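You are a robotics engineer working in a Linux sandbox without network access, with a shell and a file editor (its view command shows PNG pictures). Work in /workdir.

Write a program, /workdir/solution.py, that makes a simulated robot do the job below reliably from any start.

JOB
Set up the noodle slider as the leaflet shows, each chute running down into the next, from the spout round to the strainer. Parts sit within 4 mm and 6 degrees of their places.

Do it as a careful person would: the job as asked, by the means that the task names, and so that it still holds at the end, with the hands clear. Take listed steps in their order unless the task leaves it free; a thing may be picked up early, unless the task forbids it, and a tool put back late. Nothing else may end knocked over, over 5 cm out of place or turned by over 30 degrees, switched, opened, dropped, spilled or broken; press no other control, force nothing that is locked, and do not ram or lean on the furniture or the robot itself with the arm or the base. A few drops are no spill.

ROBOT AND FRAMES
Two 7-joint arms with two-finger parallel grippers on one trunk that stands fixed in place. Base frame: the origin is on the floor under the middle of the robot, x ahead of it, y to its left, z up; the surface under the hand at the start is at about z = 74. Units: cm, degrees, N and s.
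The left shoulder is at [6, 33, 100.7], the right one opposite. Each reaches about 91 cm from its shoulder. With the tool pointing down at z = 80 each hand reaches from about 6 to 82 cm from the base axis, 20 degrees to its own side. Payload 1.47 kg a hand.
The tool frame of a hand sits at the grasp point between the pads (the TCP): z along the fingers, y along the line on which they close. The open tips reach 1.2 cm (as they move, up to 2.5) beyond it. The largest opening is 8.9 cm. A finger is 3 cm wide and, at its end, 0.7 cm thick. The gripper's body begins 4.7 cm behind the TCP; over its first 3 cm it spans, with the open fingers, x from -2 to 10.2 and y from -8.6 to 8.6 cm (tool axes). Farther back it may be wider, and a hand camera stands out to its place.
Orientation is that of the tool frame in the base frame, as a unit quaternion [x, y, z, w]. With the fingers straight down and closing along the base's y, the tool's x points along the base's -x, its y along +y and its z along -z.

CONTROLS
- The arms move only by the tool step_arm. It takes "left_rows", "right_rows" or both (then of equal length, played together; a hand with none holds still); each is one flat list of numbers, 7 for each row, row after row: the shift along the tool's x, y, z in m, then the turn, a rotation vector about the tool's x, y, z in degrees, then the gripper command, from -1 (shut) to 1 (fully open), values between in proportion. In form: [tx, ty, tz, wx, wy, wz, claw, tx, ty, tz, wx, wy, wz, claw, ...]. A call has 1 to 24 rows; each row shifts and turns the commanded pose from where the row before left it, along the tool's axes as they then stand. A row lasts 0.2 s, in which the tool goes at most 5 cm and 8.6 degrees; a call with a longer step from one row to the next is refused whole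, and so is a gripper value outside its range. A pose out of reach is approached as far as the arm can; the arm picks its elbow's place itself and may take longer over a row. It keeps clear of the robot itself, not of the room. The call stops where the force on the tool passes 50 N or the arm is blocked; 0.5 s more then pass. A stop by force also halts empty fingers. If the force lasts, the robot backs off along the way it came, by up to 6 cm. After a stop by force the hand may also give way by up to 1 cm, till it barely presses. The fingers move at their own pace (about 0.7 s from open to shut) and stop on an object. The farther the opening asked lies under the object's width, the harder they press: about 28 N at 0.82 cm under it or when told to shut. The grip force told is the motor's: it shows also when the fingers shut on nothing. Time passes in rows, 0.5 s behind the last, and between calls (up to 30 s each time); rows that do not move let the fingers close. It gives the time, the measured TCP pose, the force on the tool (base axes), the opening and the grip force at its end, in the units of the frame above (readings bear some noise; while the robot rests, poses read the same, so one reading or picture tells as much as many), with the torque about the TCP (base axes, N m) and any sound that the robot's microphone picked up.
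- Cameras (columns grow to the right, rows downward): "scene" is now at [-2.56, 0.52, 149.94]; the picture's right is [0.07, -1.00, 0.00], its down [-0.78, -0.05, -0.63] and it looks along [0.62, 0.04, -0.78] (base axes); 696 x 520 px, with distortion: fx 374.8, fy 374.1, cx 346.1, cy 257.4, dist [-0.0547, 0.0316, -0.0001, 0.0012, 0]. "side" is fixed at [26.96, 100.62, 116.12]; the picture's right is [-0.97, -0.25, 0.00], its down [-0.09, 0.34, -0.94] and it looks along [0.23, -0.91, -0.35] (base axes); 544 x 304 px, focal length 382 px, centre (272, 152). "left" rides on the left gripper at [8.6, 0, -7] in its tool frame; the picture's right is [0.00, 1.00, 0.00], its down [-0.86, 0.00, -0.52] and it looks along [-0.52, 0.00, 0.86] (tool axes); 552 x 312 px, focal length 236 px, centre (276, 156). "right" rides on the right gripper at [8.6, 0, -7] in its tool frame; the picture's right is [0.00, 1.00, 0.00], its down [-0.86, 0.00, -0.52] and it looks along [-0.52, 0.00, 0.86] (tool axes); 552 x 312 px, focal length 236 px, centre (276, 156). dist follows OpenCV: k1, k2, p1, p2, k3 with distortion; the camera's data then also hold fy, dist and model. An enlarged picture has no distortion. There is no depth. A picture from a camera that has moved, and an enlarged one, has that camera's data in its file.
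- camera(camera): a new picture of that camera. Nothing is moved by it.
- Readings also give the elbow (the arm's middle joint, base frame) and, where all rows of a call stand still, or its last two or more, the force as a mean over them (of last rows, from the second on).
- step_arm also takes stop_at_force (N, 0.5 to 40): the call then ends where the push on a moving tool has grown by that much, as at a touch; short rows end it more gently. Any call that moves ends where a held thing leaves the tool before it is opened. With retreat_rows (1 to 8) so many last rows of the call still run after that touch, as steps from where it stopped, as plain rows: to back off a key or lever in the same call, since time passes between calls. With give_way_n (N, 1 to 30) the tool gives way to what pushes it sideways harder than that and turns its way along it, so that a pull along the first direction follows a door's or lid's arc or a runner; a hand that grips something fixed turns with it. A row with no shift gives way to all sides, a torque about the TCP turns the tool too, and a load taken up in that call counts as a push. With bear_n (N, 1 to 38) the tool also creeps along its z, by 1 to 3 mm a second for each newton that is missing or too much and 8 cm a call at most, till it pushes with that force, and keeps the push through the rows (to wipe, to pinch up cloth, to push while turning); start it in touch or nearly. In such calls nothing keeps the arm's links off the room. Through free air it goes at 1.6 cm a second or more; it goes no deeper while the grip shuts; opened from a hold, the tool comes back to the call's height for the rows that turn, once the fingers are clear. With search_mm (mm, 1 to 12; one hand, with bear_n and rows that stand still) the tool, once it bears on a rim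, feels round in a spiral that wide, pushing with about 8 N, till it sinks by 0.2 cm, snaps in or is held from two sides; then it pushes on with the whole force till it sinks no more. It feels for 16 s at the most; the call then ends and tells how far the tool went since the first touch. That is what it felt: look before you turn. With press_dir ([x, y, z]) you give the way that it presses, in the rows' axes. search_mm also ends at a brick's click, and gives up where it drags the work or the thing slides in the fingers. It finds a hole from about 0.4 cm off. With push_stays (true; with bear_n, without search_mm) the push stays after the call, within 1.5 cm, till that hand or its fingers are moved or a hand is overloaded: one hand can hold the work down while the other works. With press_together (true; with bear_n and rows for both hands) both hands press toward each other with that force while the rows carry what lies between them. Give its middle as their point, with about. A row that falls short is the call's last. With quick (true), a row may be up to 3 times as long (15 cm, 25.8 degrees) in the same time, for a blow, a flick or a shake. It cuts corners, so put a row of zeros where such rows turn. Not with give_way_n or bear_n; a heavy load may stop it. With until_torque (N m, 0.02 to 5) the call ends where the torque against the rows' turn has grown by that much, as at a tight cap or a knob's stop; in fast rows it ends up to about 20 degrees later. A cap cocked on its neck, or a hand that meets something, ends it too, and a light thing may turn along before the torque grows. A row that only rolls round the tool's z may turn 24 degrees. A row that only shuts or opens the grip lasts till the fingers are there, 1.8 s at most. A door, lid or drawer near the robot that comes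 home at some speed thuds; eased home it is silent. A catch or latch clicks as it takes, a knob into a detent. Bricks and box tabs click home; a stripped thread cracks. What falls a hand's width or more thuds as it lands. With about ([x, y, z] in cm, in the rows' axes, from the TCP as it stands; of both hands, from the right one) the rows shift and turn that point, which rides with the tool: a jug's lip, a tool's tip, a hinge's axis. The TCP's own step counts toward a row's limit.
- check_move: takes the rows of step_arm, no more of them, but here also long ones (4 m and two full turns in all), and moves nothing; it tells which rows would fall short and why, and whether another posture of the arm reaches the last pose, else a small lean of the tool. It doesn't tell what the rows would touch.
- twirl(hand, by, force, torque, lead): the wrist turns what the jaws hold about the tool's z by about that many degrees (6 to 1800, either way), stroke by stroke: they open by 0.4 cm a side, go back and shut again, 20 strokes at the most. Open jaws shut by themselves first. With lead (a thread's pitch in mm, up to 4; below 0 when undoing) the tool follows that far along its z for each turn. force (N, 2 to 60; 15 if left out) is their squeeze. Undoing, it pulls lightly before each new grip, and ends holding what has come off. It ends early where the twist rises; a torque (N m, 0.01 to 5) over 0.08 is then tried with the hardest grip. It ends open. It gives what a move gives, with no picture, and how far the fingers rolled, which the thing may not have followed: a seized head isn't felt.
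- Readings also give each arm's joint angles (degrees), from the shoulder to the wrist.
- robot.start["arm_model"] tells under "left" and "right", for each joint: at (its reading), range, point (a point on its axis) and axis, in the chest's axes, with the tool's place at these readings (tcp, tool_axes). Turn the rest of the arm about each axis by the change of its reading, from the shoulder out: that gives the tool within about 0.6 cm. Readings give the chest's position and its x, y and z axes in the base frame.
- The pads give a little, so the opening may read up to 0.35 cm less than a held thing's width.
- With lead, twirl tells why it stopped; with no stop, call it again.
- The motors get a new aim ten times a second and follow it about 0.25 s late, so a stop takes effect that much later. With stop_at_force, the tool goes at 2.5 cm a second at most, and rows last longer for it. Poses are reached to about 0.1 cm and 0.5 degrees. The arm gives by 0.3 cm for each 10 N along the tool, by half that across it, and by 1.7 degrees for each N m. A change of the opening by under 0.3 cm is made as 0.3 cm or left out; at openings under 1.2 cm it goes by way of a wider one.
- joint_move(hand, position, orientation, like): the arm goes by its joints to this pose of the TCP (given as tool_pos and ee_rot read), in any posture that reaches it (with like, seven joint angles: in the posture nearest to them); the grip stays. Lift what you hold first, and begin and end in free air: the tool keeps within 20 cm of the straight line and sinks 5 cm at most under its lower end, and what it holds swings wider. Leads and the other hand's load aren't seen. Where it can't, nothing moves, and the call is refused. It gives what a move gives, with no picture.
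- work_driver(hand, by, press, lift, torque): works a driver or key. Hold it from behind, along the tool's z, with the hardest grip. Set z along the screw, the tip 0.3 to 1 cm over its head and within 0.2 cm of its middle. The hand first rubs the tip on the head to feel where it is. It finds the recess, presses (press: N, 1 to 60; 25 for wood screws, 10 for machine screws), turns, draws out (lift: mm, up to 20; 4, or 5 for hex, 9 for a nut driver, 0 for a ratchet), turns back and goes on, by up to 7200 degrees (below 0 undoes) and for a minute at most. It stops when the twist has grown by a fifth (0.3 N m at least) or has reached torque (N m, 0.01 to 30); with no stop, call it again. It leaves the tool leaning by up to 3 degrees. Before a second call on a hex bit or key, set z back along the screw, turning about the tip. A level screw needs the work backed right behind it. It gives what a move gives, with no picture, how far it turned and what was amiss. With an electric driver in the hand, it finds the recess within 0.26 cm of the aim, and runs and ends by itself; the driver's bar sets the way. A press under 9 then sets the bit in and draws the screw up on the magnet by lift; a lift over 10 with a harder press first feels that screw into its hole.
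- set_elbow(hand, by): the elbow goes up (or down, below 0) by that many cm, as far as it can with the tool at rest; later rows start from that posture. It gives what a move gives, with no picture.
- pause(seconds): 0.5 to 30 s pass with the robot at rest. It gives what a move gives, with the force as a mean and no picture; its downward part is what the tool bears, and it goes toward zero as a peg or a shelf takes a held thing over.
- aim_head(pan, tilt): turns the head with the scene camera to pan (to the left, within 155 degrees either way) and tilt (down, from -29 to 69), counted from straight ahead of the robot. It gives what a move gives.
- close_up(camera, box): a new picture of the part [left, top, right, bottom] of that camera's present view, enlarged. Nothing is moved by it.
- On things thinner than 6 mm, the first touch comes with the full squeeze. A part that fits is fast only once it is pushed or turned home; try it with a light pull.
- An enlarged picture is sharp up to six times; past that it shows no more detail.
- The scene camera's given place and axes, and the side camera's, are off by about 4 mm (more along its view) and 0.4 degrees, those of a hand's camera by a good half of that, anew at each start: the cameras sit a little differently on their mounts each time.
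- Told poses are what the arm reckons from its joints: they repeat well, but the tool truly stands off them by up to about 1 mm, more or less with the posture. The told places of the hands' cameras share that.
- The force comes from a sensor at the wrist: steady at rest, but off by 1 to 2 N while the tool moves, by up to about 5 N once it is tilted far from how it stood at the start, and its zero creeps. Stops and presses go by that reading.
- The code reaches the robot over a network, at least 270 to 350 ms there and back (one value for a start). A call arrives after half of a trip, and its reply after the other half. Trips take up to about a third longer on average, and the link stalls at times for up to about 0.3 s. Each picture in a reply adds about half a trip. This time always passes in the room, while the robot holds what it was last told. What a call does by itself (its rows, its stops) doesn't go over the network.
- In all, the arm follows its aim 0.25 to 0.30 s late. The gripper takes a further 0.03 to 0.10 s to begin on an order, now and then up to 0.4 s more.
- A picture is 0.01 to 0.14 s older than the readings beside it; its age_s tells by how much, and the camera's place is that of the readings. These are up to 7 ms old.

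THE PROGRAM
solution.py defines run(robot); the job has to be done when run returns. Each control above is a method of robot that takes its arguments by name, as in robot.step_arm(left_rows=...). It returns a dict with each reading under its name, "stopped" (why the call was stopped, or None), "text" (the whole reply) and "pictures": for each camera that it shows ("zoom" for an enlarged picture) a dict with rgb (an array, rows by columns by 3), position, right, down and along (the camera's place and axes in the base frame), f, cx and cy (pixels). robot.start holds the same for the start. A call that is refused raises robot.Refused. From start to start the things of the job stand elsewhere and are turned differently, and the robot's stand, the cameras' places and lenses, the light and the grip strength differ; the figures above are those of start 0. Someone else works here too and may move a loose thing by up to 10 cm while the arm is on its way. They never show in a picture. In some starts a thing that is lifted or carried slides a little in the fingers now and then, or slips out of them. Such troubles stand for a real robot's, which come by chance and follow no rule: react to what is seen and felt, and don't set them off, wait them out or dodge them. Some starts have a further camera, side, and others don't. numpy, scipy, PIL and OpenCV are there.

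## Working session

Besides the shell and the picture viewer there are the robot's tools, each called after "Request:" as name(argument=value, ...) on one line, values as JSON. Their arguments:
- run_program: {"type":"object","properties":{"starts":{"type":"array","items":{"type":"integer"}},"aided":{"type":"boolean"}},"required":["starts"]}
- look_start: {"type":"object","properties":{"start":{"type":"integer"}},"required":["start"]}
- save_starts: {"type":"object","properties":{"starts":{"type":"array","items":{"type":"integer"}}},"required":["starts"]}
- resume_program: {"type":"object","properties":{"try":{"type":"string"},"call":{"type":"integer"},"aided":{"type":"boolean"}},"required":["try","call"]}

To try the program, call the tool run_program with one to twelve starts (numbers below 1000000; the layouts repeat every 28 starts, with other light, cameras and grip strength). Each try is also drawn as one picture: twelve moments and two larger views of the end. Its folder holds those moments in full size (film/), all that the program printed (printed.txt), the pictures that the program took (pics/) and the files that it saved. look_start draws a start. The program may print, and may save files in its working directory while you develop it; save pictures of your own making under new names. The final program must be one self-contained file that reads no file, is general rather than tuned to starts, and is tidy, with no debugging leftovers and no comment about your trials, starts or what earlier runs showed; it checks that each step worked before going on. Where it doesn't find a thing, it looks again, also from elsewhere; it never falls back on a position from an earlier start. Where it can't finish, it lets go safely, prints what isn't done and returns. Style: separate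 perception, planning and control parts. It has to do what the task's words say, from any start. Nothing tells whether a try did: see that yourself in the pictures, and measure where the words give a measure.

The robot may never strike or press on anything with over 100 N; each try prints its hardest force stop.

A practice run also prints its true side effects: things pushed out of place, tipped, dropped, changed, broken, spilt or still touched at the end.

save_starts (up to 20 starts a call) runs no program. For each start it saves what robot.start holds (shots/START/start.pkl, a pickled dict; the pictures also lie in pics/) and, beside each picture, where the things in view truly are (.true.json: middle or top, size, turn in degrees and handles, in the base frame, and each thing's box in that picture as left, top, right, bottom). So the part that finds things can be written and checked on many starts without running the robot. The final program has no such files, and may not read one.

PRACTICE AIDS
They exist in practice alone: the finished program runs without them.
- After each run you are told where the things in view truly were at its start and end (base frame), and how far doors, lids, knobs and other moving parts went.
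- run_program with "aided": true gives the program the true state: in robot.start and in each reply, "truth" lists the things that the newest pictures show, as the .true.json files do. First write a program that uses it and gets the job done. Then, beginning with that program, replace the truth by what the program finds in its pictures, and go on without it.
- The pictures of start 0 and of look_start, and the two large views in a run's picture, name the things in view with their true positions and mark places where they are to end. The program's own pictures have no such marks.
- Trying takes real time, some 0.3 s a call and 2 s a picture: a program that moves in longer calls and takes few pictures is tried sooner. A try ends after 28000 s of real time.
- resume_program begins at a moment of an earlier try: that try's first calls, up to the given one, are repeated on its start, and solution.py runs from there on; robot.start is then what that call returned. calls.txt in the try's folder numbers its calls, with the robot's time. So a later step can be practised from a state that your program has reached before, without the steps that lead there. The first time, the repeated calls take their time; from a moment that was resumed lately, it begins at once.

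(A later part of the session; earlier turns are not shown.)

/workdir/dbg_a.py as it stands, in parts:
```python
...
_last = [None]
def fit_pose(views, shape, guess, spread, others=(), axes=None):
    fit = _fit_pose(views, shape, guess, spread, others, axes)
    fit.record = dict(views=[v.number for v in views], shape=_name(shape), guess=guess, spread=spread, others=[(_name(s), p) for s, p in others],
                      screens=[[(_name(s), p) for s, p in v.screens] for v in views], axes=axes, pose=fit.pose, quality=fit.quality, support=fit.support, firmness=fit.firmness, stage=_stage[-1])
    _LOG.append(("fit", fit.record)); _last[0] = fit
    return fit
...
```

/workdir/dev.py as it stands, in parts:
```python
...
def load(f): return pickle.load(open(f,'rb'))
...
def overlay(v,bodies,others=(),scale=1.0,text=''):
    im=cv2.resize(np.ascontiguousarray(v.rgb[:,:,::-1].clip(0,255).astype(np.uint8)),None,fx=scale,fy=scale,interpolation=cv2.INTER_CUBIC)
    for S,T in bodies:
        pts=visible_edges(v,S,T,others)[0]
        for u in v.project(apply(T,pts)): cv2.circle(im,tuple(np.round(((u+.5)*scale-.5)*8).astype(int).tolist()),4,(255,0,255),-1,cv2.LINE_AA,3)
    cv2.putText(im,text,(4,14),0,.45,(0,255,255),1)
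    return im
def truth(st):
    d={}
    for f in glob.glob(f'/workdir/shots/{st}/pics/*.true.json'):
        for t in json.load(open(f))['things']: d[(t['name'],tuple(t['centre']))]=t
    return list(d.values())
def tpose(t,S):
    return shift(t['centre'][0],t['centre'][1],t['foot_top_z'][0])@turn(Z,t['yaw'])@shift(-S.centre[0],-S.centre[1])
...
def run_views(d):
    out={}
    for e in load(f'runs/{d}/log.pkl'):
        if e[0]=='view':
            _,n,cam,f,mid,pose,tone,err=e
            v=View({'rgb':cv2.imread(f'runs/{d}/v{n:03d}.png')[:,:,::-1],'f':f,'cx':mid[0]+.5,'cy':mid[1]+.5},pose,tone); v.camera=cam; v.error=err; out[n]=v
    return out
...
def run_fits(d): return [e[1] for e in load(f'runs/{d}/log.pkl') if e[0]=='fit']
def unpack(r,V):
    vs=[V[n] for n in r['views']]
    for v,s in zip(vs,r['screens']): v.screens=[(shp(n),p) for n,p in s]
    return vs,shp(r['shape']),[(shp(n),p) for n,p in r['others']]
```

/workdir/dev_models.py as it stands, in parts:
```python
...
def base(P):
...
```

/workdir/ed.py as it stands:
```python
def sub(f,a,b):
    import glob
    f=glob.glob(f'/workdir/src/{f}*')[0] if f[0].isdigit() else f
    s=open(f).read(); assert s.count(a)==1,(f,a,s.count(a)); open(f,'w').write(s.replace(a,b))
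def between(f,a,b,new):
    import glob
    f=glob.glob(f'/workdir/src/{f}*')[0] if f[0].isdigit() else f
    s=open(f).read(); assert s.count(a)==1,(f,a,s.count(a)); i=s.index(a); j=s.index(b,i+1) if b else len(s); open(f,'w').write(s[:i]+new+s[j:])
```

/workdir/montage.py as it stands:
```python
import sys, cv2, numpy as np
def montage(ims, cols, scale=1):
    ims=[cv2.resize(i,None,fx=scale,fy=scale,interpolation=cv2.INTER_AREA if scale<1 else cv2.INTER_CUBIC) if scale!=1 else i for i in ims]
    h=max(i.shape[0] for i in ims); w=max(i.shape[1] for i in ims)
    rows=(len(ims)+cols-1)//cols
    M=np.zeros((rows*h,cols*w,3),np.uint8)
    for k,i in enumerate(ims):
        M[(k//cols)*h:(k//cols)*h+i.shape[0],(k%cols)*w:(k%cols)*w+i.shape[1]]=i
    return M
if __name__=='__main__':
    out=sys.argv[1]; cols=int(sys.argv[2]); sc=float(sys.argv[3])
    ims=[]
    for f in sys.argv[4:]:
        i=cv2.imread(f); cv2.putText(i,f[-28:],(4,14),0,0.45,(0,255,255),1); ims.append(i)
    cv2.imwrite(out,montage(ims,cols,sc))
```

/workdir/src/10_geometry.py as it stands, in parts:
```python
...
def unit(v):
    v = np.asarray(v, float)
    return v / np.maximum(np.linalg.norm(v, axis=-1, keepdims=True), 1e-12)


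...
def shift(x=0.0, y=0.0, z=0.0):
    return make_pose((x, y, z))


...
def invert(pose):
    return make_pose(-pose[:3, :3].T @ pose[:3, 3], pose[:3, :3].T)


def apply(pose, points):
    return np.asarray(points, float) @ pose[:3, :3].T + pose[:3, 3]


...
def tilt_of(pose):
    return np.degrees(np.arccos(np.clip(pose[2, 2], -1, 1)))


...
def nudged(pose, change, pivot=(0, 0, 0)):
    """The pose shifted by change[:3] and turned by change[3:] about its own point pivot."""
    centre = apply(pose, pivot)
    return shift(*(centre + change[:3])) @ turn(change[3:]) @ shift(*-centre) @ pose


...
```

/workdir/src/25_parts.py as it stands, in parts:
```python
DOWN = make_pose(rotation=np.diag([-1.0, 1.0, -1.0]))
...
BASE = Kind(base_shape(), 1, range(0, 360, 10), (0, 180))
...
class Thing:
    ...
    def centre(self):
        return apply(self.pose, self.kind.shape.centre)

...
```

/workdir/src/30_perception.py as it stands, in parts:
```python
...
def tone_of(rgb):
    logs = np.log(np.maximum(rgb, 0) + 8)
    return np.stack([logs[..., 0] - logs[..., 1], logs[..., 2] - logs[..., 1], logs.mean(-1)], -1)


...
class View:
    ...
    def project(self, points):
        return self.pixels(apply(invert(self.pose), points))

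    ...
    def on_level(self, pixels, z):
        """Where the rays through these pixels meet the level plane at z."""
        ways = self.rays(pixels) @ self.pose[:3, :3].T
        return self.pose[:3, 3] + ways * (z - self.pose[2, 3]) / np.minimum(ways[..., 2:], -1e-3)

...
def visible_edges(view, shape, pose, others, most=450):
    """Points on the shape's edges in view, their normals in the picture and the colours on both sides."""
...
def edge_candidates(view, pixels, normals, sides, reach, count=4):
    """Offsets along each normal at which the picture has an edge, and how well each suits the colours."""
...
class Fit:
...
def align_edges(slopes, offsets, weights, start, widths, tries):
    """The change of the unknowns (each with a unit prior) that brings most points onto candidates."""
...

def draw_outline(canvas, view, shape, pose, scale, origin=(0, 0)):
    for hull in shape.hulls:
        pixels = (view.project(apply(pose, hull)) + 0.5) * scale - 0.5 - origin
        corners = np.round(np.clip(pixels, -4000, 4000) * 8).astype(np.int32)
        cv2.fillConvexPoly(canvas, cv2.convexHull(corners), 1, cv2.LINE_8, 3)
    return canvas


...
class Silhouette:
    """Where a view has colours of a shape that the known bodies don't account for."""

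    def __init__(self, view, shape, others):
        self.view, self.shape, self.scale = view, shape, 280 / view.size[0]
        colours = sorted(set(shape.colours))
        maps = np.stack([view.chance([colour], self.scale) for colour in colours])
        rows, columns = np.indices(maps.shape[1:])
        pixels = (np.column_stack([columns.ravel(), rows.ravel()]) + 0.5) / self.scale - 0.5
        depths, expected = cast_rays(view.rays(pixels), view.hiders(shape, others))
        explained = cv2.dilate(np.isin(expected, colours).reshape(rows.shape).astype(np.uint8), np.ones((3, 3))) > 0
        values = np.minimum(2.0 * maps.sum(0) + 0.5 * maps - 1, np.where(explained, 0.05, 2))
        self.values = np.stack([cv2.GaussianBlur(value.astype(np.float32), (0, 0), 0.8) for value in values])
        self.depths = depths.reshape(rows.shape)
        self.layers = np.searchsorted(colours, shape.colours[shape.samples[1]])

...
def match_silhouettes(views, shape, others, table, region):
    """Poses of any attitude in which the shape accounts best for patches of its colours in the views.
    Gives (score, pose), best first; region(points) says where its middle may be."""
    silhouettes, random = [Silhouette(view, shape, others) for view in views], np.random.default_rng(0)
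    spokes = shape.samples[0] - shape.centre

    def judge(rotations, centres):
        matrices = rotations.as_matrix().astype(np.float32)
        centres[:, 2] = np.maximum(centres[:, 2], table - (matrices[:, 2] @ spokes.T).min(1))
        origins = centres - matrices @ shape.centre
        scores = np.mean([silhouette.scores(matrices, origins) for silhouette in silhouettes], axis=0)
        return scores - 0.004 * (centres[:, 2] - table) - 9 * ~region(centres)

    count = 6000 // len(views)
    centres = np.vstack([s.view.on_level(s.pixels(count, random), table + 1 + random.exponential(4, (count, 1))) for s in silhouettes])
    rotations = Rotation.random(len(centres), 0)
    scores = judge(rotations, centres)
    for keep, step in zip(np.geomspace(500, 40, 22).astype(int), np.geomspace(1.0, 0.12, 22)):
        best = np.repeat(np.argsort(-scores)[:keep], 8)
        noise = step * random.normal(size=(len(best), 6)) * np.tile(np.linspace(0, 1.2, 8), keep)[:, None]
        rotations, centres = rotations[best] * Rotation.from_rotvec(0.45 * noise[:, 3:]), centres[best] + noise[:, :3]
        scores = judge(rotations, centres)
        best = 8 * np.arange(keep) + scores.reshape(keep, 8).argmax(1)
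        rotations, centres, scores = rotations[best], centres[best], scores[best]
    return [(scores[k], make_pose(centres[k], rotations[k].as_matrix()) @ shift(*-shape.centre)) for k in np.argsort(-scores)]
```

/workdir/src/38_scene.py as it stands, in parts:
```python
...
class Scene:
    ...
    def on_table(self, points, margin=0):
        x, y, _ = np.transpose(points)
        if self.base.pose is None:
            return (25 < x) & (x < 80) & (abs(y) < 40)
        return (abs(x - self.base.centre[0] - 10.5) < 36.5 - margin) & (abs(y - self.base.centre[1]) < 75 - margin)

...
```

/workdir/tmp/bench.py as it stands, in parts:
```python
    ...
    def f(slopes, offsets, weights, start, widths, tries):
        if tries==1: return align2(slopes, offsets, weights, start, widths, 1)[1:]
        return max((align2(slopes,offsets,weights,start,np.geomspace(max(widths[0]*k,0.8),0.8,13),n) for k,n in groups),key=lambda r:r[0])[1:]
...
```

View /workdir/tmp/m1.png

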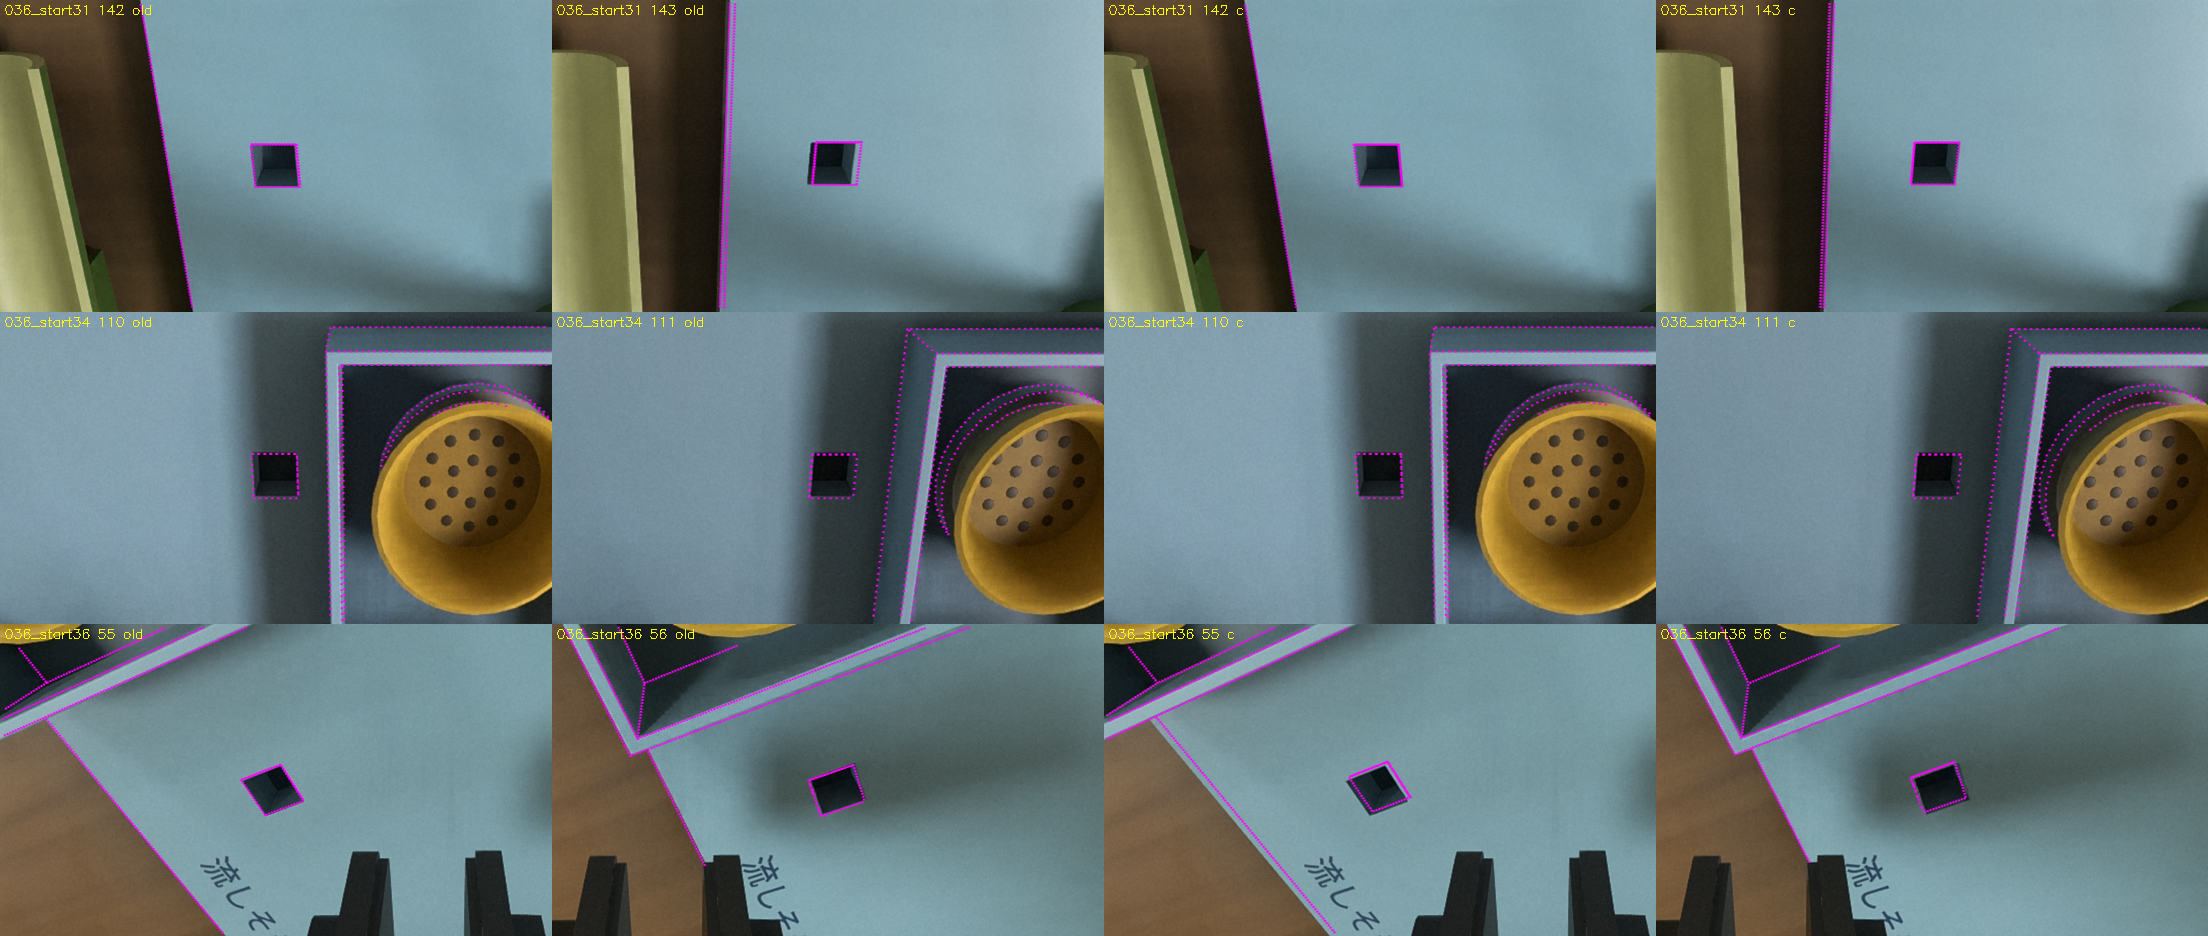

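```bash
cd /workdir && cat > tmp/aims.py <<'EOF'
from dev import *
import re,sys
rows=[]
for d in sorted(glob.glob('runs/03[56]_start*')):
    F=run_fits(os.path.basename(d)); V={e[1]:e for e in load(d+'/log.pkl') if e[0]=='view'}
    step=None;pokes=[];hold=None
    for line in open(d+'/detail.txt'):
        if line.startswith('=='): step=line[3:].split(' call')[0]; pokes=[]
        if 'PUT DOWN' in line: step=None
        m=re.match(r'\s+seat v \[(\d+), (\d+)\]',line)
        if m: seatv=(int(m[1]),int(m[2]))
        m=re.match(r'\s+hold v \[(\d+)',line)
        if m: hold=int(m[1])
        m=re.match(r'\s+set in at \[(.*)\]',line)
        if m: goal=np.array(m[1].split(),float)
        m=re.match(r'\s+poke (\w+) ([-\d.]+) aim \[(.*?)\] touch \[(.*?)\] <\S+ \[(.*?)\]',line)
        if m and step in sys.argv[1:]:
            pokes.append((float(m[2]),np.array(m[3].split(),float)+np.array(m[5].split(),float)[:2]))
            if m[1]=='True':
                cam=V[hold][5]; sight=goal-cam[:3,3]; slope=sight[:2]/-sight[2]; u=unit(slope); w=np.array([-u[1],u[0]])
                hs=[h for h,a in pokes[:-1]]
                print(d[5:],step,V[hold][2],'n',len(pokes),'goal z %.2f'%goal[2],'rim %.2f'%(np.percentile(hs,75) if hs else 0),'aim along %.2f across %.2f'%(pokes[-1][1]@u,pokes[-1][1]@w),'slope %.2f'%np.linalg.norm(slope), np.round(hs[:8],2))
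EOF
./py tmp/aims.py pump; ./py tmp/aims.py "shortest pillar"; awk '/== pump/{p=1} /== shortest/{p=0} p' runs/036_start31/detail.txt | grep -v "locate\|elbow" | cut -c1-170 | head -75
```

```text
035_start10 pump left n 2 goal z 76.00 rim 0.88 aim along -0.03 across -0.02 slope 0.62 [0.88]
035_start12 pump right n 8 goal z 76.04 rim 0.79 aim along 0.11 across 0.14 slope 0.61 [0.77 0.8  0.73 0.71 0.8  0.76 0.69]
035_start3 pump left n 1 goal z 76.02 rim 0.00 aim along -0.03 across -0.01 slope 0.55 []
035_start5 pump right n 1 goal z 76.03 rim 0.00 aim along -0.01 across -0.02 slope 0.54 []
035_start7 pump right n 4 goal z 76.05 rim 0.81 aim along 0.02 across -0.05 slope 0.63 [0.82 0.8  0.73]
036_start28 pump left n 1 goal z 75.85 rim 0.00 aim along -0.00 across -0.02 slope 0.57 []
036_start29 pump left n 6 goal z 76.01 rim 0.83 aim along 0.09 across 0.06 slope 0.64 [0.83 0.81 0.83 0.84 0.81]
036_start30 pump left n 1 goal z 75.98 rim 0.00 aim along -0.02 across 0.01 slope 0.39 []
036_start31 pump right n 5 goal z 75.99 rim 0.86 aim along 0.04 across -0.14 slope 2.77 [0.91 0.84 0.81 0.78]
036_start32 pump left n 5 goal z 75.88 rim 0.93 aim along 0.16 across -0.00 slope 0.65 [0.86 0.93 0.93 0.89]
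036_start33 pump right n 6 goal z 76.11 rim 0.74 aim along 0.03 across -0.10 slope 0.65 [0.7  0.71 0.78 0.71 0.74]
036_start34 pump left n 5 goal z 75.90 rim 0.90 aim along -0.04 across 0.06 slope 0.63 [0.9  0.91 0.9  0.88]
036_start35 pump right n 4 goal z 76.08 rim 0.76 aim along -0.01 across -0.07 slope 0.64 [0.8  0.69 0.72]
036_start36 pump left n 1 goal z 75.90 rim 0.00 aim along 0.05 across 0.01 slope 0.54 []
036_start37 pump left n 1 goal z 75.84 rim 0.00 aim along 0.03 across -0.01 slope 0.54 []
036_start38 pump left n 5 goal z 75.97 rim 0.87 aim along 0.07 across 0.04 slope 0.63 [0.86 0.83 0.91 0.86]
036_start39 pump left n 4 goal z 76.00 rim 0.83 aim along 0.10 across -0.11 slope 0.66 [0.81 0.86 0.8 ]
035_start10 shortest pillar right n 1 goal z 74.76 rim 0.00 aim along -0.03 across -0.03 slope 0.52 []
035_start12 shortest pillar left n 1 goal z 74.65 rim 0.00 aim along -0.01 across -0.07 slope 0.54 []
035_start13 shortest pillar right n 1 goal z 74.71 rim 0.00 aim along -0.05 across 0.02 slope 0.54 []
035_start3 shortest pillar right n 1 goal z 74.79 rim 0.00 aim along 0.00 across 0.01 slope 0.52 []
035_start5 shortest pillar left n 1 goal z 74.66 rim 0.00 aim along 0.05 across 0.02 slope 0.55 []
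035_start7 shortest pillar left n 1 goal z 74.60 rim 0.00 aim along -0.01 across -0.04 slope 0.53 []
036_start28 shortest pillar left n 1 goal z 74.52 rim 0.00 aim along 0.05 across 0.05 slope 0.57 []
036_start29 shortest pillar left n 1 goal z 74.62 rim 0.00 aim along -0.04 across -0.03 slope 0.74 []
036_start30 shortest pillar left n 4 goal z 74.70 rim 1.33 aim along 0.01 across -0.10 slope 0.61 [1.25 1.21 1.41]
036_start31 shortest pillar right n 2 goal z 74.72 rim 1.11 aim along -0.07 across -0.05 slope 0.59 [1.11]
036_start32 shortest pillar left n 1 goal z 74.53 rim 0.00 aim along -0.01 across 0.02 slope 0.55 []
036_start33 shortest pillar left n 1 goal z 74.60 rim 0.00 aim along 0.06 across -0.03 slope 0.56 []
036_start35 shortest pillar left n 4 goal z 74.50 rim 1.35 aim along -0.06 across -0.06 slope 0.62 [1.39 1.29 1.31]
036_start36 shortest pillar right n 1 goal z 74.80 rim 0.00 aim along 0.07 across -0.01 slope 0.57 []
036_start37 shortest pillar left n 2 goal z 74.53 rim 1.28 aim along -0.02 across -0.02 slope 0.62 [1.28]
036_start38 shortest pillar right n 3 goal z 74.89 rim 1.38 aim along 0.05 across 0.09 slope 0.62 [1.39 1.35]
036_start39 shortest pillar left n 27 goal z 74.69 rim 1.39 aim along 0.08 across 0.16 slope 0.65 [1.29 1.29 1.39 1.39 1.19 1.34 1.39 1.24]
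== pump call 129 t 267.2
   seat v [43, 44] q 0.73 f 0.64 s 0.34 c -1.00 d[-0.17 -0.1  -0.06] r[0.1 0.  0.1]
   measure v [45] q 0.98 f 0.96 s 0.47 c 0.98 d[-0.14 -0.16 -0.12] r[-0.1 -0.3 -0.3]
   measure v [46] q 1.00 f 1.00 s 0.56 c 1.00 d[0.02 0.01 0.08] r[ 0.1 -0.   0.1]
   opening 0.00 -> 4.4 F [0.4, 0.2, -0.3] call 141
   set in at [38.9   5.57 75.9 ] call 142
   hold v [47] q 0.99 f 0.97 s 0.51 c 0.99 d[0.06 0.05 0.02] r[ 0.1  0.2 -0.1]
   stop at call 144 stopped in row 7 (left hand): the held thing left the tool; the commanded pose is now the measured one
   NOTE call 144 heard: thud
   !! call 144 the pump slipped out of the fingers
   opening 1.00 -> 1.0 F [0.2, 0.3, -0.2] call 145
   survey v 48 lost ['pump'] changed []
   traces of pump [[38.8, 32.3, 77.3]]
     last fit v [56, 57, 58] q 0.43 f 0.23 s 0.22 c 0.43 d[ 0.17 -0.17  0.22] r[-0.5  0.5  0.3]
     last fit v [59, 60, 61] q 0.42 f 0.21 s 0.23 c 0.42 d[-0.04  0.37 -0.04] r[-3.9 -0.1  3.7]
     last fit v [62, 63, 64] q 0.00 f 0.00 s 0.00 c 0.00 d[0. 0. 0.] r[0. 0. 0.]
     last fit v [65, 66, 67] q 0.34 f 0.16 s 0.14 c 0.32 d[-0.06  0.04 -0.13] r[-0.5  0.7  0.8]
     last fit v [68, 69, 70] q 0.71 f 0.50 s 0.42 c 0.71 d[0.05 0.03 0.03] r[-1.3  2.6  0.4]
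== pump call 207 t 475.7
   seat v [71, 72] q 0.74 f 0.62 s 0.37 c -1.00 d[0.11 0.17 0.16] r[0.1 0.1 0. ]
   measure v [73] q 0.49 f 0.23 s 0.17 c 0.36 d[ 0.02  0.17 -0.04] r[ 2.3 -6.  -0.7]
   stop at call 218 stopped in row 14 (right hand): the force on the tool changed by as much as was asked; the commanded pose now 
   feel True d[ 0.5  -0.74  1.4 ] r[ 0.4 -0.4  0.2] F [-0.4, -0.3, 0.5] M [-0.01, -0.06, -0.02]
   !! call 218 the fingers met something before the pump
   opening 7.84 -> 7.84 F [-0.2, -0.1, 0.2] call 219
   survey v 74 lost [] changed [('pump', 39.0, 33.1, 76.2, 48, 90)]
== pump call 228 t 520.7
   seat v [78, 79] q 0.85 f 0.76 s 0.46 c -1.00 d[ 0.02  0.01 -0.06] r[ 0. -0.  0.]
   measure v [80] q 0.99 f 0.98 s 0.55 c 0.99 d[ 0.02  0.06 -0.16] r[-0.8  0.2  0.6]
   measure v [81] q 1.00 f 1.00 s 0.82 c 1.00 d[ 0.01 -0.01  0.05] r[-0.1 -0.2 -0. ]
   opening 0.00 -> 4.4 F [-0.1, 0.1, 0.3] call 243
   set in at [39.02  5.75 76.02] call 244
   hold v [82] q 0.99 f 0.98 s 0.75 c 0.99 d[ 0.07 -0.05 -0.12] r[-0.6 -0.8 -0. ]
   hold v [83] q 0.95 f 0.90 s 0.46 c 0.95 d[-0.07  0.01 -0.01] r[0.  0.9 0.1]
   poke False 0.82 aim [0. 0.] touch [-1.73 -1.19] <0.7 [-0.04  0.02 -0.01] a0.2 -0.7 -0.7 4.7 -1.0
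   hold v [84] q 0.96 f 0.94 s 0.44 c 0.96 d[-0.07  0.02 -0.04] r[-0.1  1.   0.6]
   poke False 0.78 aim [0.02 0.02] touch [-2.18 -1.79] <0.6 [-0.05  0.04  0.06] a0.1 -0.8 -0.7 2.6 -0.9
   poke False 0.79 aim [0.   0.06] touch [-2.41 -2.09] <0.6 [-0.01 -0.03  0.04] a0.1 -0.8 -0.7 2.8 -0.8
   poke False 0.77 aim [0.08 0.  ] touch [-3.19  2.79] <0.6 [0.01 0.01 0.07] a0.1 -0.7 -0.8 2.7 -0.8
   poke False 0.77 aim [ 0.08 -0.04] touch [-2.42  2.04] <0.6 [0.02 0.03 0.01] a0.1 -0.8 -0.8 2.9 -0.9
   poke False 0.80 aim [ 0.08 -0.08] touch [-2.79 -1.77] <0.6 [-0.04 -0.06 -0.06] a0.3 -0.9 -0.7 3.4 -0.8
   poke False 0.83 aim [0.14 0.  ] touch [ 2.51 -0.93] <0.6 [ 0.03 -0.04  0.01] a0.3 -0.7 -0.8 1.7 7.5 -0.8
   hold v [85] q 0.97 f 0.95 s 0.49 c 0.97 d[-0.02  0.    0.  ] r[-0.2  0.3  0.3]
   poke False 0.77 aim [0.14 0.06] touch [-0.99  0.25] <0.6 [ 0.02 -0.09  0.  ] a0.3 -0.8 -0.8 3.0 -0.8
   poke False 0.77 aim [0.2  0.08] touch [-2.21  2.  ] <0.6 [-0.05 -0.03  0.04] a0.3 -0.9 -0.9 2.6 -0.9
   poke False 0.80 aim [0.2  0.04] touch [-2.1   1.67] <0.6 [-0.    0.02 -0.01] a0.3 -0.8 -0.8 4.3 -0.8
   poke False 0.77 aim [0.26 0.08] touch [-1.83  0.59] <0.6 [-0.    0.02 -0.01] a0.3 -0.9 -1.0 3.7 -1.0
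   poke False 0.80 aim [0.3  0.08] touch [-2.04  1.94] <0.6 [-0.03  0.02 -0.02] a0.3 -1.0 -0.8 3.7 -1.1
   poke False 0.76 aim [0.3  0.04] touch [-2.91  1.52] <0.6 [-0.   -0.06  0.06] a0.3 -1.0 -0.9 2.4 -1.2
   hold v [86] q 0.96 f 0.90 s 0.48 c 0.96 d[-0.04  0.02 -0.01] r[0.2 0.6 0.4]
   poke False 0.77 aim [ 0.28 -0.02] touch [-1.82  1.92] <0.4 [0.01 0.04 0.  ] a0.2 -1.1 -1.2 2.9 -1.3
   poke False 0.75 aim [ 0.12 -0.1 ] touch [ 1.01 -1.8 ] <0.4 [-0.03 -0.01 -0.02] a0.2 -1.0 -1.2 3.6 -1.2
   poke False 0.80 aim [0.3 0. ] touch [-2.46  1.79] <0.4 [ 0.01 -0.05  0.04] a0.2 -1.1 -1.0 4.1 -1.3
   poke False 0.77 aim [ 0.08 -0.08] touch [-2.96  1.82] <0.4 [ 0.03  0.04 -0.01] a0.2 -1.1 -0.9 3.4 -1.2
   poke False 0.76 aim [ 0.28 -0.06] touch [ 0.04 -1.49] <0.4 [ 0.01 -0.    0.04] a0.2 -1.0 -1.0 2.8 -1.1
   poke False 0.74 aim [0.32 0.04] touch [-1.52  2.2 ] <0.4 [ 0.01  0.01 -0.01] a0.2 -0.9 -0.9 3.1 -0.9
   hold v [87] q 0.97 f 0.94 s 0.48 c 0.97 d[-0.01  0.   -0.  ] r[-0.1  0.4  0.3]
   poke False 0.78 aim [ 0.3  -0.02] touch [-2.34  2.31] <0.4 [ 0.03 -0.04 -0.07] a0.1 -0.9 -1.0 4.0 -1.0
   poke False 0.75 aim [ 0.16 -0.06] touch [-2.98  2.23] <0.4 [-0.04 -0.07 -0.02] a0.1 -1.1 -0.8 3.4 -1.0
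   poke False 0.77 aim [ 0.3  -0.04] touch [-1.98  3.09] <0.4 [ 0.03 -0.02 -0.04] a0.1 -0.8 -0.9 3.1 -0.9
   poke False 0.79 aim [ 0.08 -0.14] touch [-0.68 -1.88] <0.4 [-0.02  0.03  0.01] a0.1 -1.1 -0.9 4.1 -1.1
   poke False 0.75 aim [ 0.3  -0.06] touch [-1.56  2.64] <0.4 [-0.02  0.04 -0.01] a0.1 -1.0 -1.0 2.5 -1.3
   poke False 0.77 aim [ 0.28 -0.08] touch [-1.44  1.95] <0.4 [0.01 0.04 0.04] a0.1 -0.9 -0.9 2.8 -1.1
   hold v [88] q 0.95 f 0.90 s 0.48 c 0.95 d[-0.04  0.   -0.01] r[-0.1  0.6  0.1]
   poke False 0.77 aim [ 0.08 -0.12] touch [-2.85  2.22] <0.4 [-0.01  0.    0.02] a0.2 -1.3 -1.1 3.2 -1.3
   poke False 0.73 aim [ 0.3 -0.1] touch [ 0.22 -2.37] <0.4 [-0.   -0.03  0.08] a0.1 -1.3 -1.2 2.2 -1.4
   poke False 0.76 aim [0.32 0.  ] touch [-1.35  1.58] <0.4 [-0.   -0.01 -0.01] a0.2 -1.1 -1.2 2.8 -1.3
   poke False 0.74 aim [ 0.32 -0.04] touch [-1.56  1.81] <0.4 [ 0.1  -0.03  0.04] a0.1 -1.2 -1.2 2.3 -1.2
   poke False 0.78 aim [ 0.3  -0.08] touch [-2.57  2.47] <0.4 [0.01 0.07 0.02] a0.1 -1.2 -1.2 3.6 -1.4
   poke False 0.73 aim [ 0.18 -0.12] touch [-2.91  2.95] <0.4 [ 0.02 -0.04  0.02] a0.1 -1.2 -1.2 2.3 -1.4
   hold v [89] q 0.97 f 0.94 s 0.48 c 0.97 d[-0.01  0.    0.01] r[0.1 0.3 0. ]
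   poke False 0.82 aim [ 0.3 -0.1] touch [-0.57 -2.18] <0.1 [-0.05 -0.04 -0.06] a0.2 -1.3 -1.1 4.3 -1.4
   poke False 0.80 aim [ 0.32 -0.06] touch [-1.95  1.78] <0.1 [-0.01 -0.02 -0.  ] a0.2 -1.2 -1.2 4.0 -1.4
   poke False 0.79 aim [ 0.3  -0.08] touch [-2.51  2.  ] <0.1 [-0.03  0.02 -0.01] a0.1 -1.2 -1.2 3.5 -1.5
   poke False 0.78 aim [ 0.28 -0.14] touch [-2.16  2.39] <0.1 [ 0.07 -0.04 -0.04] a0.1 -1.2 -1.1 3.0 -1.4
```

```bash
cd /workdir && cat > tmp/w.py <<'EOF'
from dev import *
d='036_start34'; V=run_views(d); F=run_fits(d)
ims=[]
r=[r for r in F if r['views']==[298,299,300]][-1]
vs,S,o=unpack(r,V)
for v in vs: ims.append(overlay(v,[(S,r['pose'])],o))
for v in vs:
    s=Silhouette(v,S,o); im=cv2.resize(((s.values.max(0)+1)*100).clip(0,255).astype(np.uint8),tuple(v.size)); ims.append(cv2.cvtColor(im,cv2.COLOR_GRAY2BGR))
    print(v.tone)
for v in vs:
    t=tone_of(v.rgb)-v.tone; ims.append(np.clip(128+t[...,[1,2,0]]*(300,100,300),0,255).astype(np.uint8))
cv2.imwrite('tmp/m1.png',montage(ims,3))
m=match_silhouettes(vs,S,o,74,lambda p:np.ones(len(p),bool))
for s,p in m[:5]: print(s,apply(p,S.centre),tilt_of(p))
EOF
./py tmp/w.py
```

```text
[ 0.29 -0.34  4.35]
[ 0.29 -0.34  4.4 ]
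[ 0.29 -0.34  4.33]
0.5911310147142983 [76.87 50.06 92.95] 144.4101604914705
0.5695063020392016 [78.97 51.93 91.29] 126.6462705961414
0.5516366174533733 [78.27 47.87 89.99] 75.53014963709933
0.5429592205458544 [81.24 52.6  88.64] 68.24672603702071
0.5391018293137736 [81.66 53.53 88.61] 64.03664101318338
```

View /workdir/tmp/m1.png

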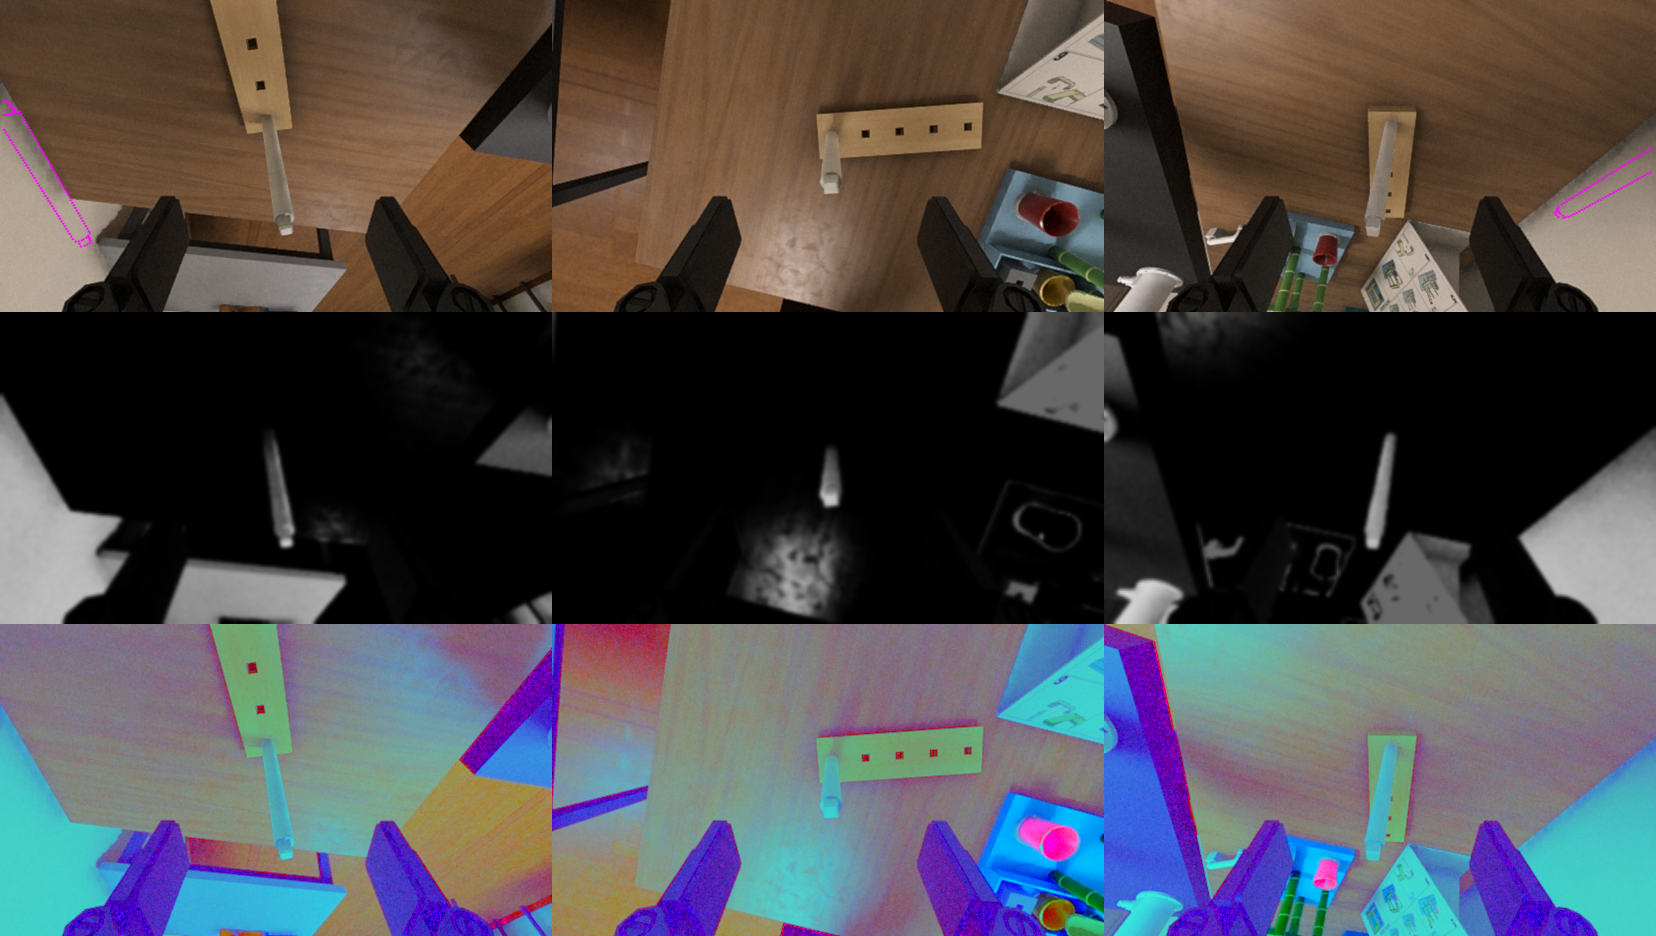

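```bash
cd /workdir && cp -r src src_036 && cat > tmp/e1.py <<'EOF'
from ed import *
between('30','def fit_pose(views','def draw_outline','''def refine_pose(views, shape, guess, spread, others, axes, blur, tries):
    """One fit from coarse to fine; blur is the share of the search's reach over which edges merge at first."""
    spread, held = np.asarray(spread, float), invert(axes) @ guess

    def pose_at(unknowns):
        return axes @ nudged(np.eye(4), unknowns * spread) @ held

    unknowns = np.zeros(6)
    for stage, limit in enumerate((45, 7, 3)):
        pose, found = pose_at(unknowns), []
        for view in views:
            points, normals, sides = visible_edges(view, shape, pose, others)
            if len(points) < 3:
                continue
            pixels = view.project(apply(pose, points))
            slopes = np.stack([np.sum((view.project(apply(pose_at(unknowns + step), points)) - pixels) * normals, 1)
                               for step in 0.01 * np.eye(6)], 1) * 100
            reach = np.clip(2.2 * np.percentile(np.linalg.norm(slopes, axis=1), 80), 3, limit)
            found.append((slopes, *edge_candidates(view, pixels, normals, sides, reach), sides[0] != sides[1],
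                          np.full(len(points), reach)))
        if sum(len(f[0]) for f in found) < 15:
            return Fit(guess)
        slopes, offsets, weights, outline, reach = map(np.concatenate, zip(*found))
        if stage == 0:
            widths = np.geomspace(max(blur * reach.mean(), 0.8), 0.8, 13)
        else:
            widths, tries = np.geomspace(max(reach.mean() / 4, 0.8), 0.55, 7), 1
        change, information = align_edges(slopes, offsets, weights, unknowns, widths, tries)
        unknowns = unknowns + change
    match = np.max(weights * np.exp(-0.5 * ((offsets - (slopes @ change)[:, None]) / 0.9) ** 2), axis=1)
    if outline.sum() < 10:
        return Fit(guess)
    good, shifts = np.minimum(match[outline] / 0.25, 1), slopes[outline, :3] / spread[:3]
    firmness = eigvalsh(shifts.T * good @ shifts, shifts.T @ shifts + 1e-3 * np.eye(3))[0]
    return Fit(pose_at(unknowns), good.mean(), match.mean(), firmness, np.linalg.inv(information) * np.outer(spread, spread))


def fit_pose(views, shape, guess, spread, others=(), axes=None):
    """Fits the shape's edges to the views. spread says how far the guess may be off along and about the axes of a frame,
    by default level ones through the shape's centre. A blurred start reaches far, a sharp one tells close edges apart."""
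    axes = shift(*apply(guess, shape.centre)) if axes is None else axes
    return max((refine_pose(views, shape, guess, spread, others, axes, blur, tries) for blur, tries in ((0.25, 32), (0.07, 96))),
               key=attrgetter("support"))


''')
sub('30','''    """Where a view has colours of a shape that the known bodies don't account for."""

    def __init__(self, view, shape, others):''','''    """Where a view has colours of a shape that neither the known bodies nor the room beyond the region account for."""

    def __init__(self, view, shape, others, table, region):''')
sub('30','''        explained = cv2.dilate(np.isin(expected, colours).reshape(rows.shape).astype(np.uint8), np.ones((3, 3))) > 0
''','''        explained = np.isin(expected, colours) | ~region(view.on_level(pixels, table))
        explained = cv2.dilate(explained.reshape(rows.shape).astype(np.uint8), np.ones((3, 3))) > 0
''')
sub('30','[Silhouette(view, shape, others) for view in views]','[Silhouette(view, shape, others, table, region) for view in views]')
sub('38','(abs(x - self.base.centre[0] - 10.5) < 36.5 - margin)','(abs(x - self.base.centre[0] - 8) < 34 - margin)')
EOF
python tmp/e1.py 2>&1 || ./py tmp/e1.py
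cat > tmp/seat.py <<'EOF'
from dev import *
import dev,sys
ve=dev.visible_edges
foc=[None]
def ve2(view,shape,pose,others,most=450):
    if foc[0] is None: return ve(view,shape,pose,others,most)
    p,n,c=ve(view,shape,pose,others,5000)
    k=np.nonzero(np.linalg.norm(apply(pose,p)-foc[0][0],axis=1)<foc[0][1])[0]
    k=k[::1+len(k)//900]
    return p[k],n[k],c[:,k]
dev.visible_edges=ve2
res=[]
for st in map(int,sys.argv[2:]):
    d='036_start%d'%st; V=run_views(d); F=run_fits(d)
    tb=[t for t in truth(st-28) if t['name']=='slider base'][0]; T=tpose(tb,BASE.shape)
    for r in F:
        if r['stage']!='measure_seat' or r['shape']!='base': continue
        vs,S,o=unpack(r,V); seat=r['axes'][:3,3]; loc=apply(invert(r['guess']),seat); peg=loc[2]<1.8
        out={'old':(r['pose'],r['quality'],r['firmness'])}
        foc[0]=None; f=fit_pose(vs,S,r['guess'],r['spread'],o,r['axes']); out['two']=(f.pose,f.quality,f.firmness)
        foc[0]=(seat,1.4 if peg else 3.8); f=fit_pose(vs,S,r['guess'],r['spread'],o,r['axes']); out['foc']=(f.pose,f.quality,f.firmness)
        res.append((st,vs[0].camera,peg,r['views'],{k:(apply(p,loc)-apply(T,loc),q,fi) for k,(p,q,fi) in out.items()}))
pickle.dump(res,open(sys.argv[1],'wb'))
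EOF
(OMP_NUM_THREADS=1 ./py tmp/seat.py tmp/s1.pkl 28 29 30 31 32 33 & OMP_NUM_THREADS=1 ./py tmp/seat.py tmp/s2.pkl 34 35 36 37 38 39; wait)
cat > tmp/s_an.py <<'EOF'
from dev import *
res=load('tmp/s1.pkl')+load('tmp/s2.pkl')
for peg in (False,True):
  for cam in ('left','right'):
    for k in('old','two','foc'):
        e=np.array([r[4][k][0] for r in res if r[2]==peg and r[1]==cam]); q=np.array([min(r[4][k][1],2*r[4][k][2]) for r in res if r[2]==peg and r[1]==cam])
        print(peg,cam,k,len(e),'mean',e.mean(0),'sd',e.std(0).round(3),'q min %.2f med %.2f'%(q.min(),np.median(q)))
for r in res:
    if np.linalg.norm(r[4]['old'][0]-r[4]['foc'][0])>0.13: print(r[:4],*['%s %s %.2f'%(k,v[0],v[1]) for k,v in r[4].items()])
EOF
./py tmp/s_an.py | sed 's/np.//g'
```

```text
False left old 32 mean [ 0.05  0.   -0.07] sd [0.11 0.1  0.06] q min 0.57 med 0.73
False left two 32 mean [ 0.05  0.   -0.07] sd [0.11 0.1  0.06] q min 0.58 med 0.74
False left foc 32 mean [ 0.06  0.01 -0.04] sd [0.11 0.1  0.14] q min 0.34 med 0.73
False right old 11 mean [0.09 0.05 0.07] sd [0.06 0.09 0.07] q min 0.74 med 0.85
False right two 11 mean [0.09 0.05 0.07] sd [0.06 0.09 0.07] q min 0.74 med 0.85
False right foc 11 mean [0.09 0.07 0.1 ] sd [0.06 0.09 0.07] q min 0.71 med 0.88
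True left old 50 mean [ 0.    0.03 -0.08] sd [0.1  0.12 0.11] q min 0.31 med 0.66
True left two 50 mean [-0.    0.03 -0.08] sd [0.1  0.11 0.11] q min 0.34 med 0.68
True left foc 50 mean [-0.    0.03 -0.08] sd [0.11 0.11 0.1 ] q min 0.32 med 0.53
True right old 6 mean [0.09 0.06 0.13] sd [0.1  0.12 0.1 ] q min 0.37 med 0.66
True right two 6 mean [0.09 0.05 0.08] sd [0.1  0.11 0.15] q min 0.22 med 0.65
True right foc 6 mean [0.08 0.05 0.06] sd [0.13 0.1  0.13] q min 0.00 med 0.40
(29, 'left', False_, [60, 61]) old [0.17 0.11 0.03] 0.57 two [0.17 0.11 0.03] 0.58 foc [0.14 0.12 0.62] 0.49
(31, 'left', True_, [142, 143]) old [-0.13 -0.1   0.19] 0.66 two [-0.13 -0.1   0.19] 0.66 foc [-0.03  0.01 -0.12] 0.44
(32, 'left', True_, [92, 93]) old [ 0.06 -0.11  0.05] 0.48 two [ 0.06 -0.11  0.05] 0.48 foc [ 0.02 -0.04 -0.14] 0.32
(36, 'right', True_, [55, 56]) old [-0.07  0.17  0.1 ] 0.66 two [-0.08  0.11 -0.17] 0.38 foc [-0.18  0.06 -0.11] 0.40
(36, 'left', True_, [85, 86]) old [-0.11 -0.17  0.01] 0.47 two [-0.11 -0.16  0.01] 0.48 foc [-0.16 -0.1  -0.16] 0.36
(37, 'left', True_, [68, 69]) old [-0.15  0.18 -0.18] 0.49 two [-0.15  0.18 -0.18] 0.49 foc [-0.12  0.14 -0.02] 0.66
(37, 'left', True_, [104, 105]) old [-0.12  0.11  0.04] 0.63 two [-0.13  0.11  0.02] 0.63 foc [-0.17  0.11 -0.12] 0.54
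```

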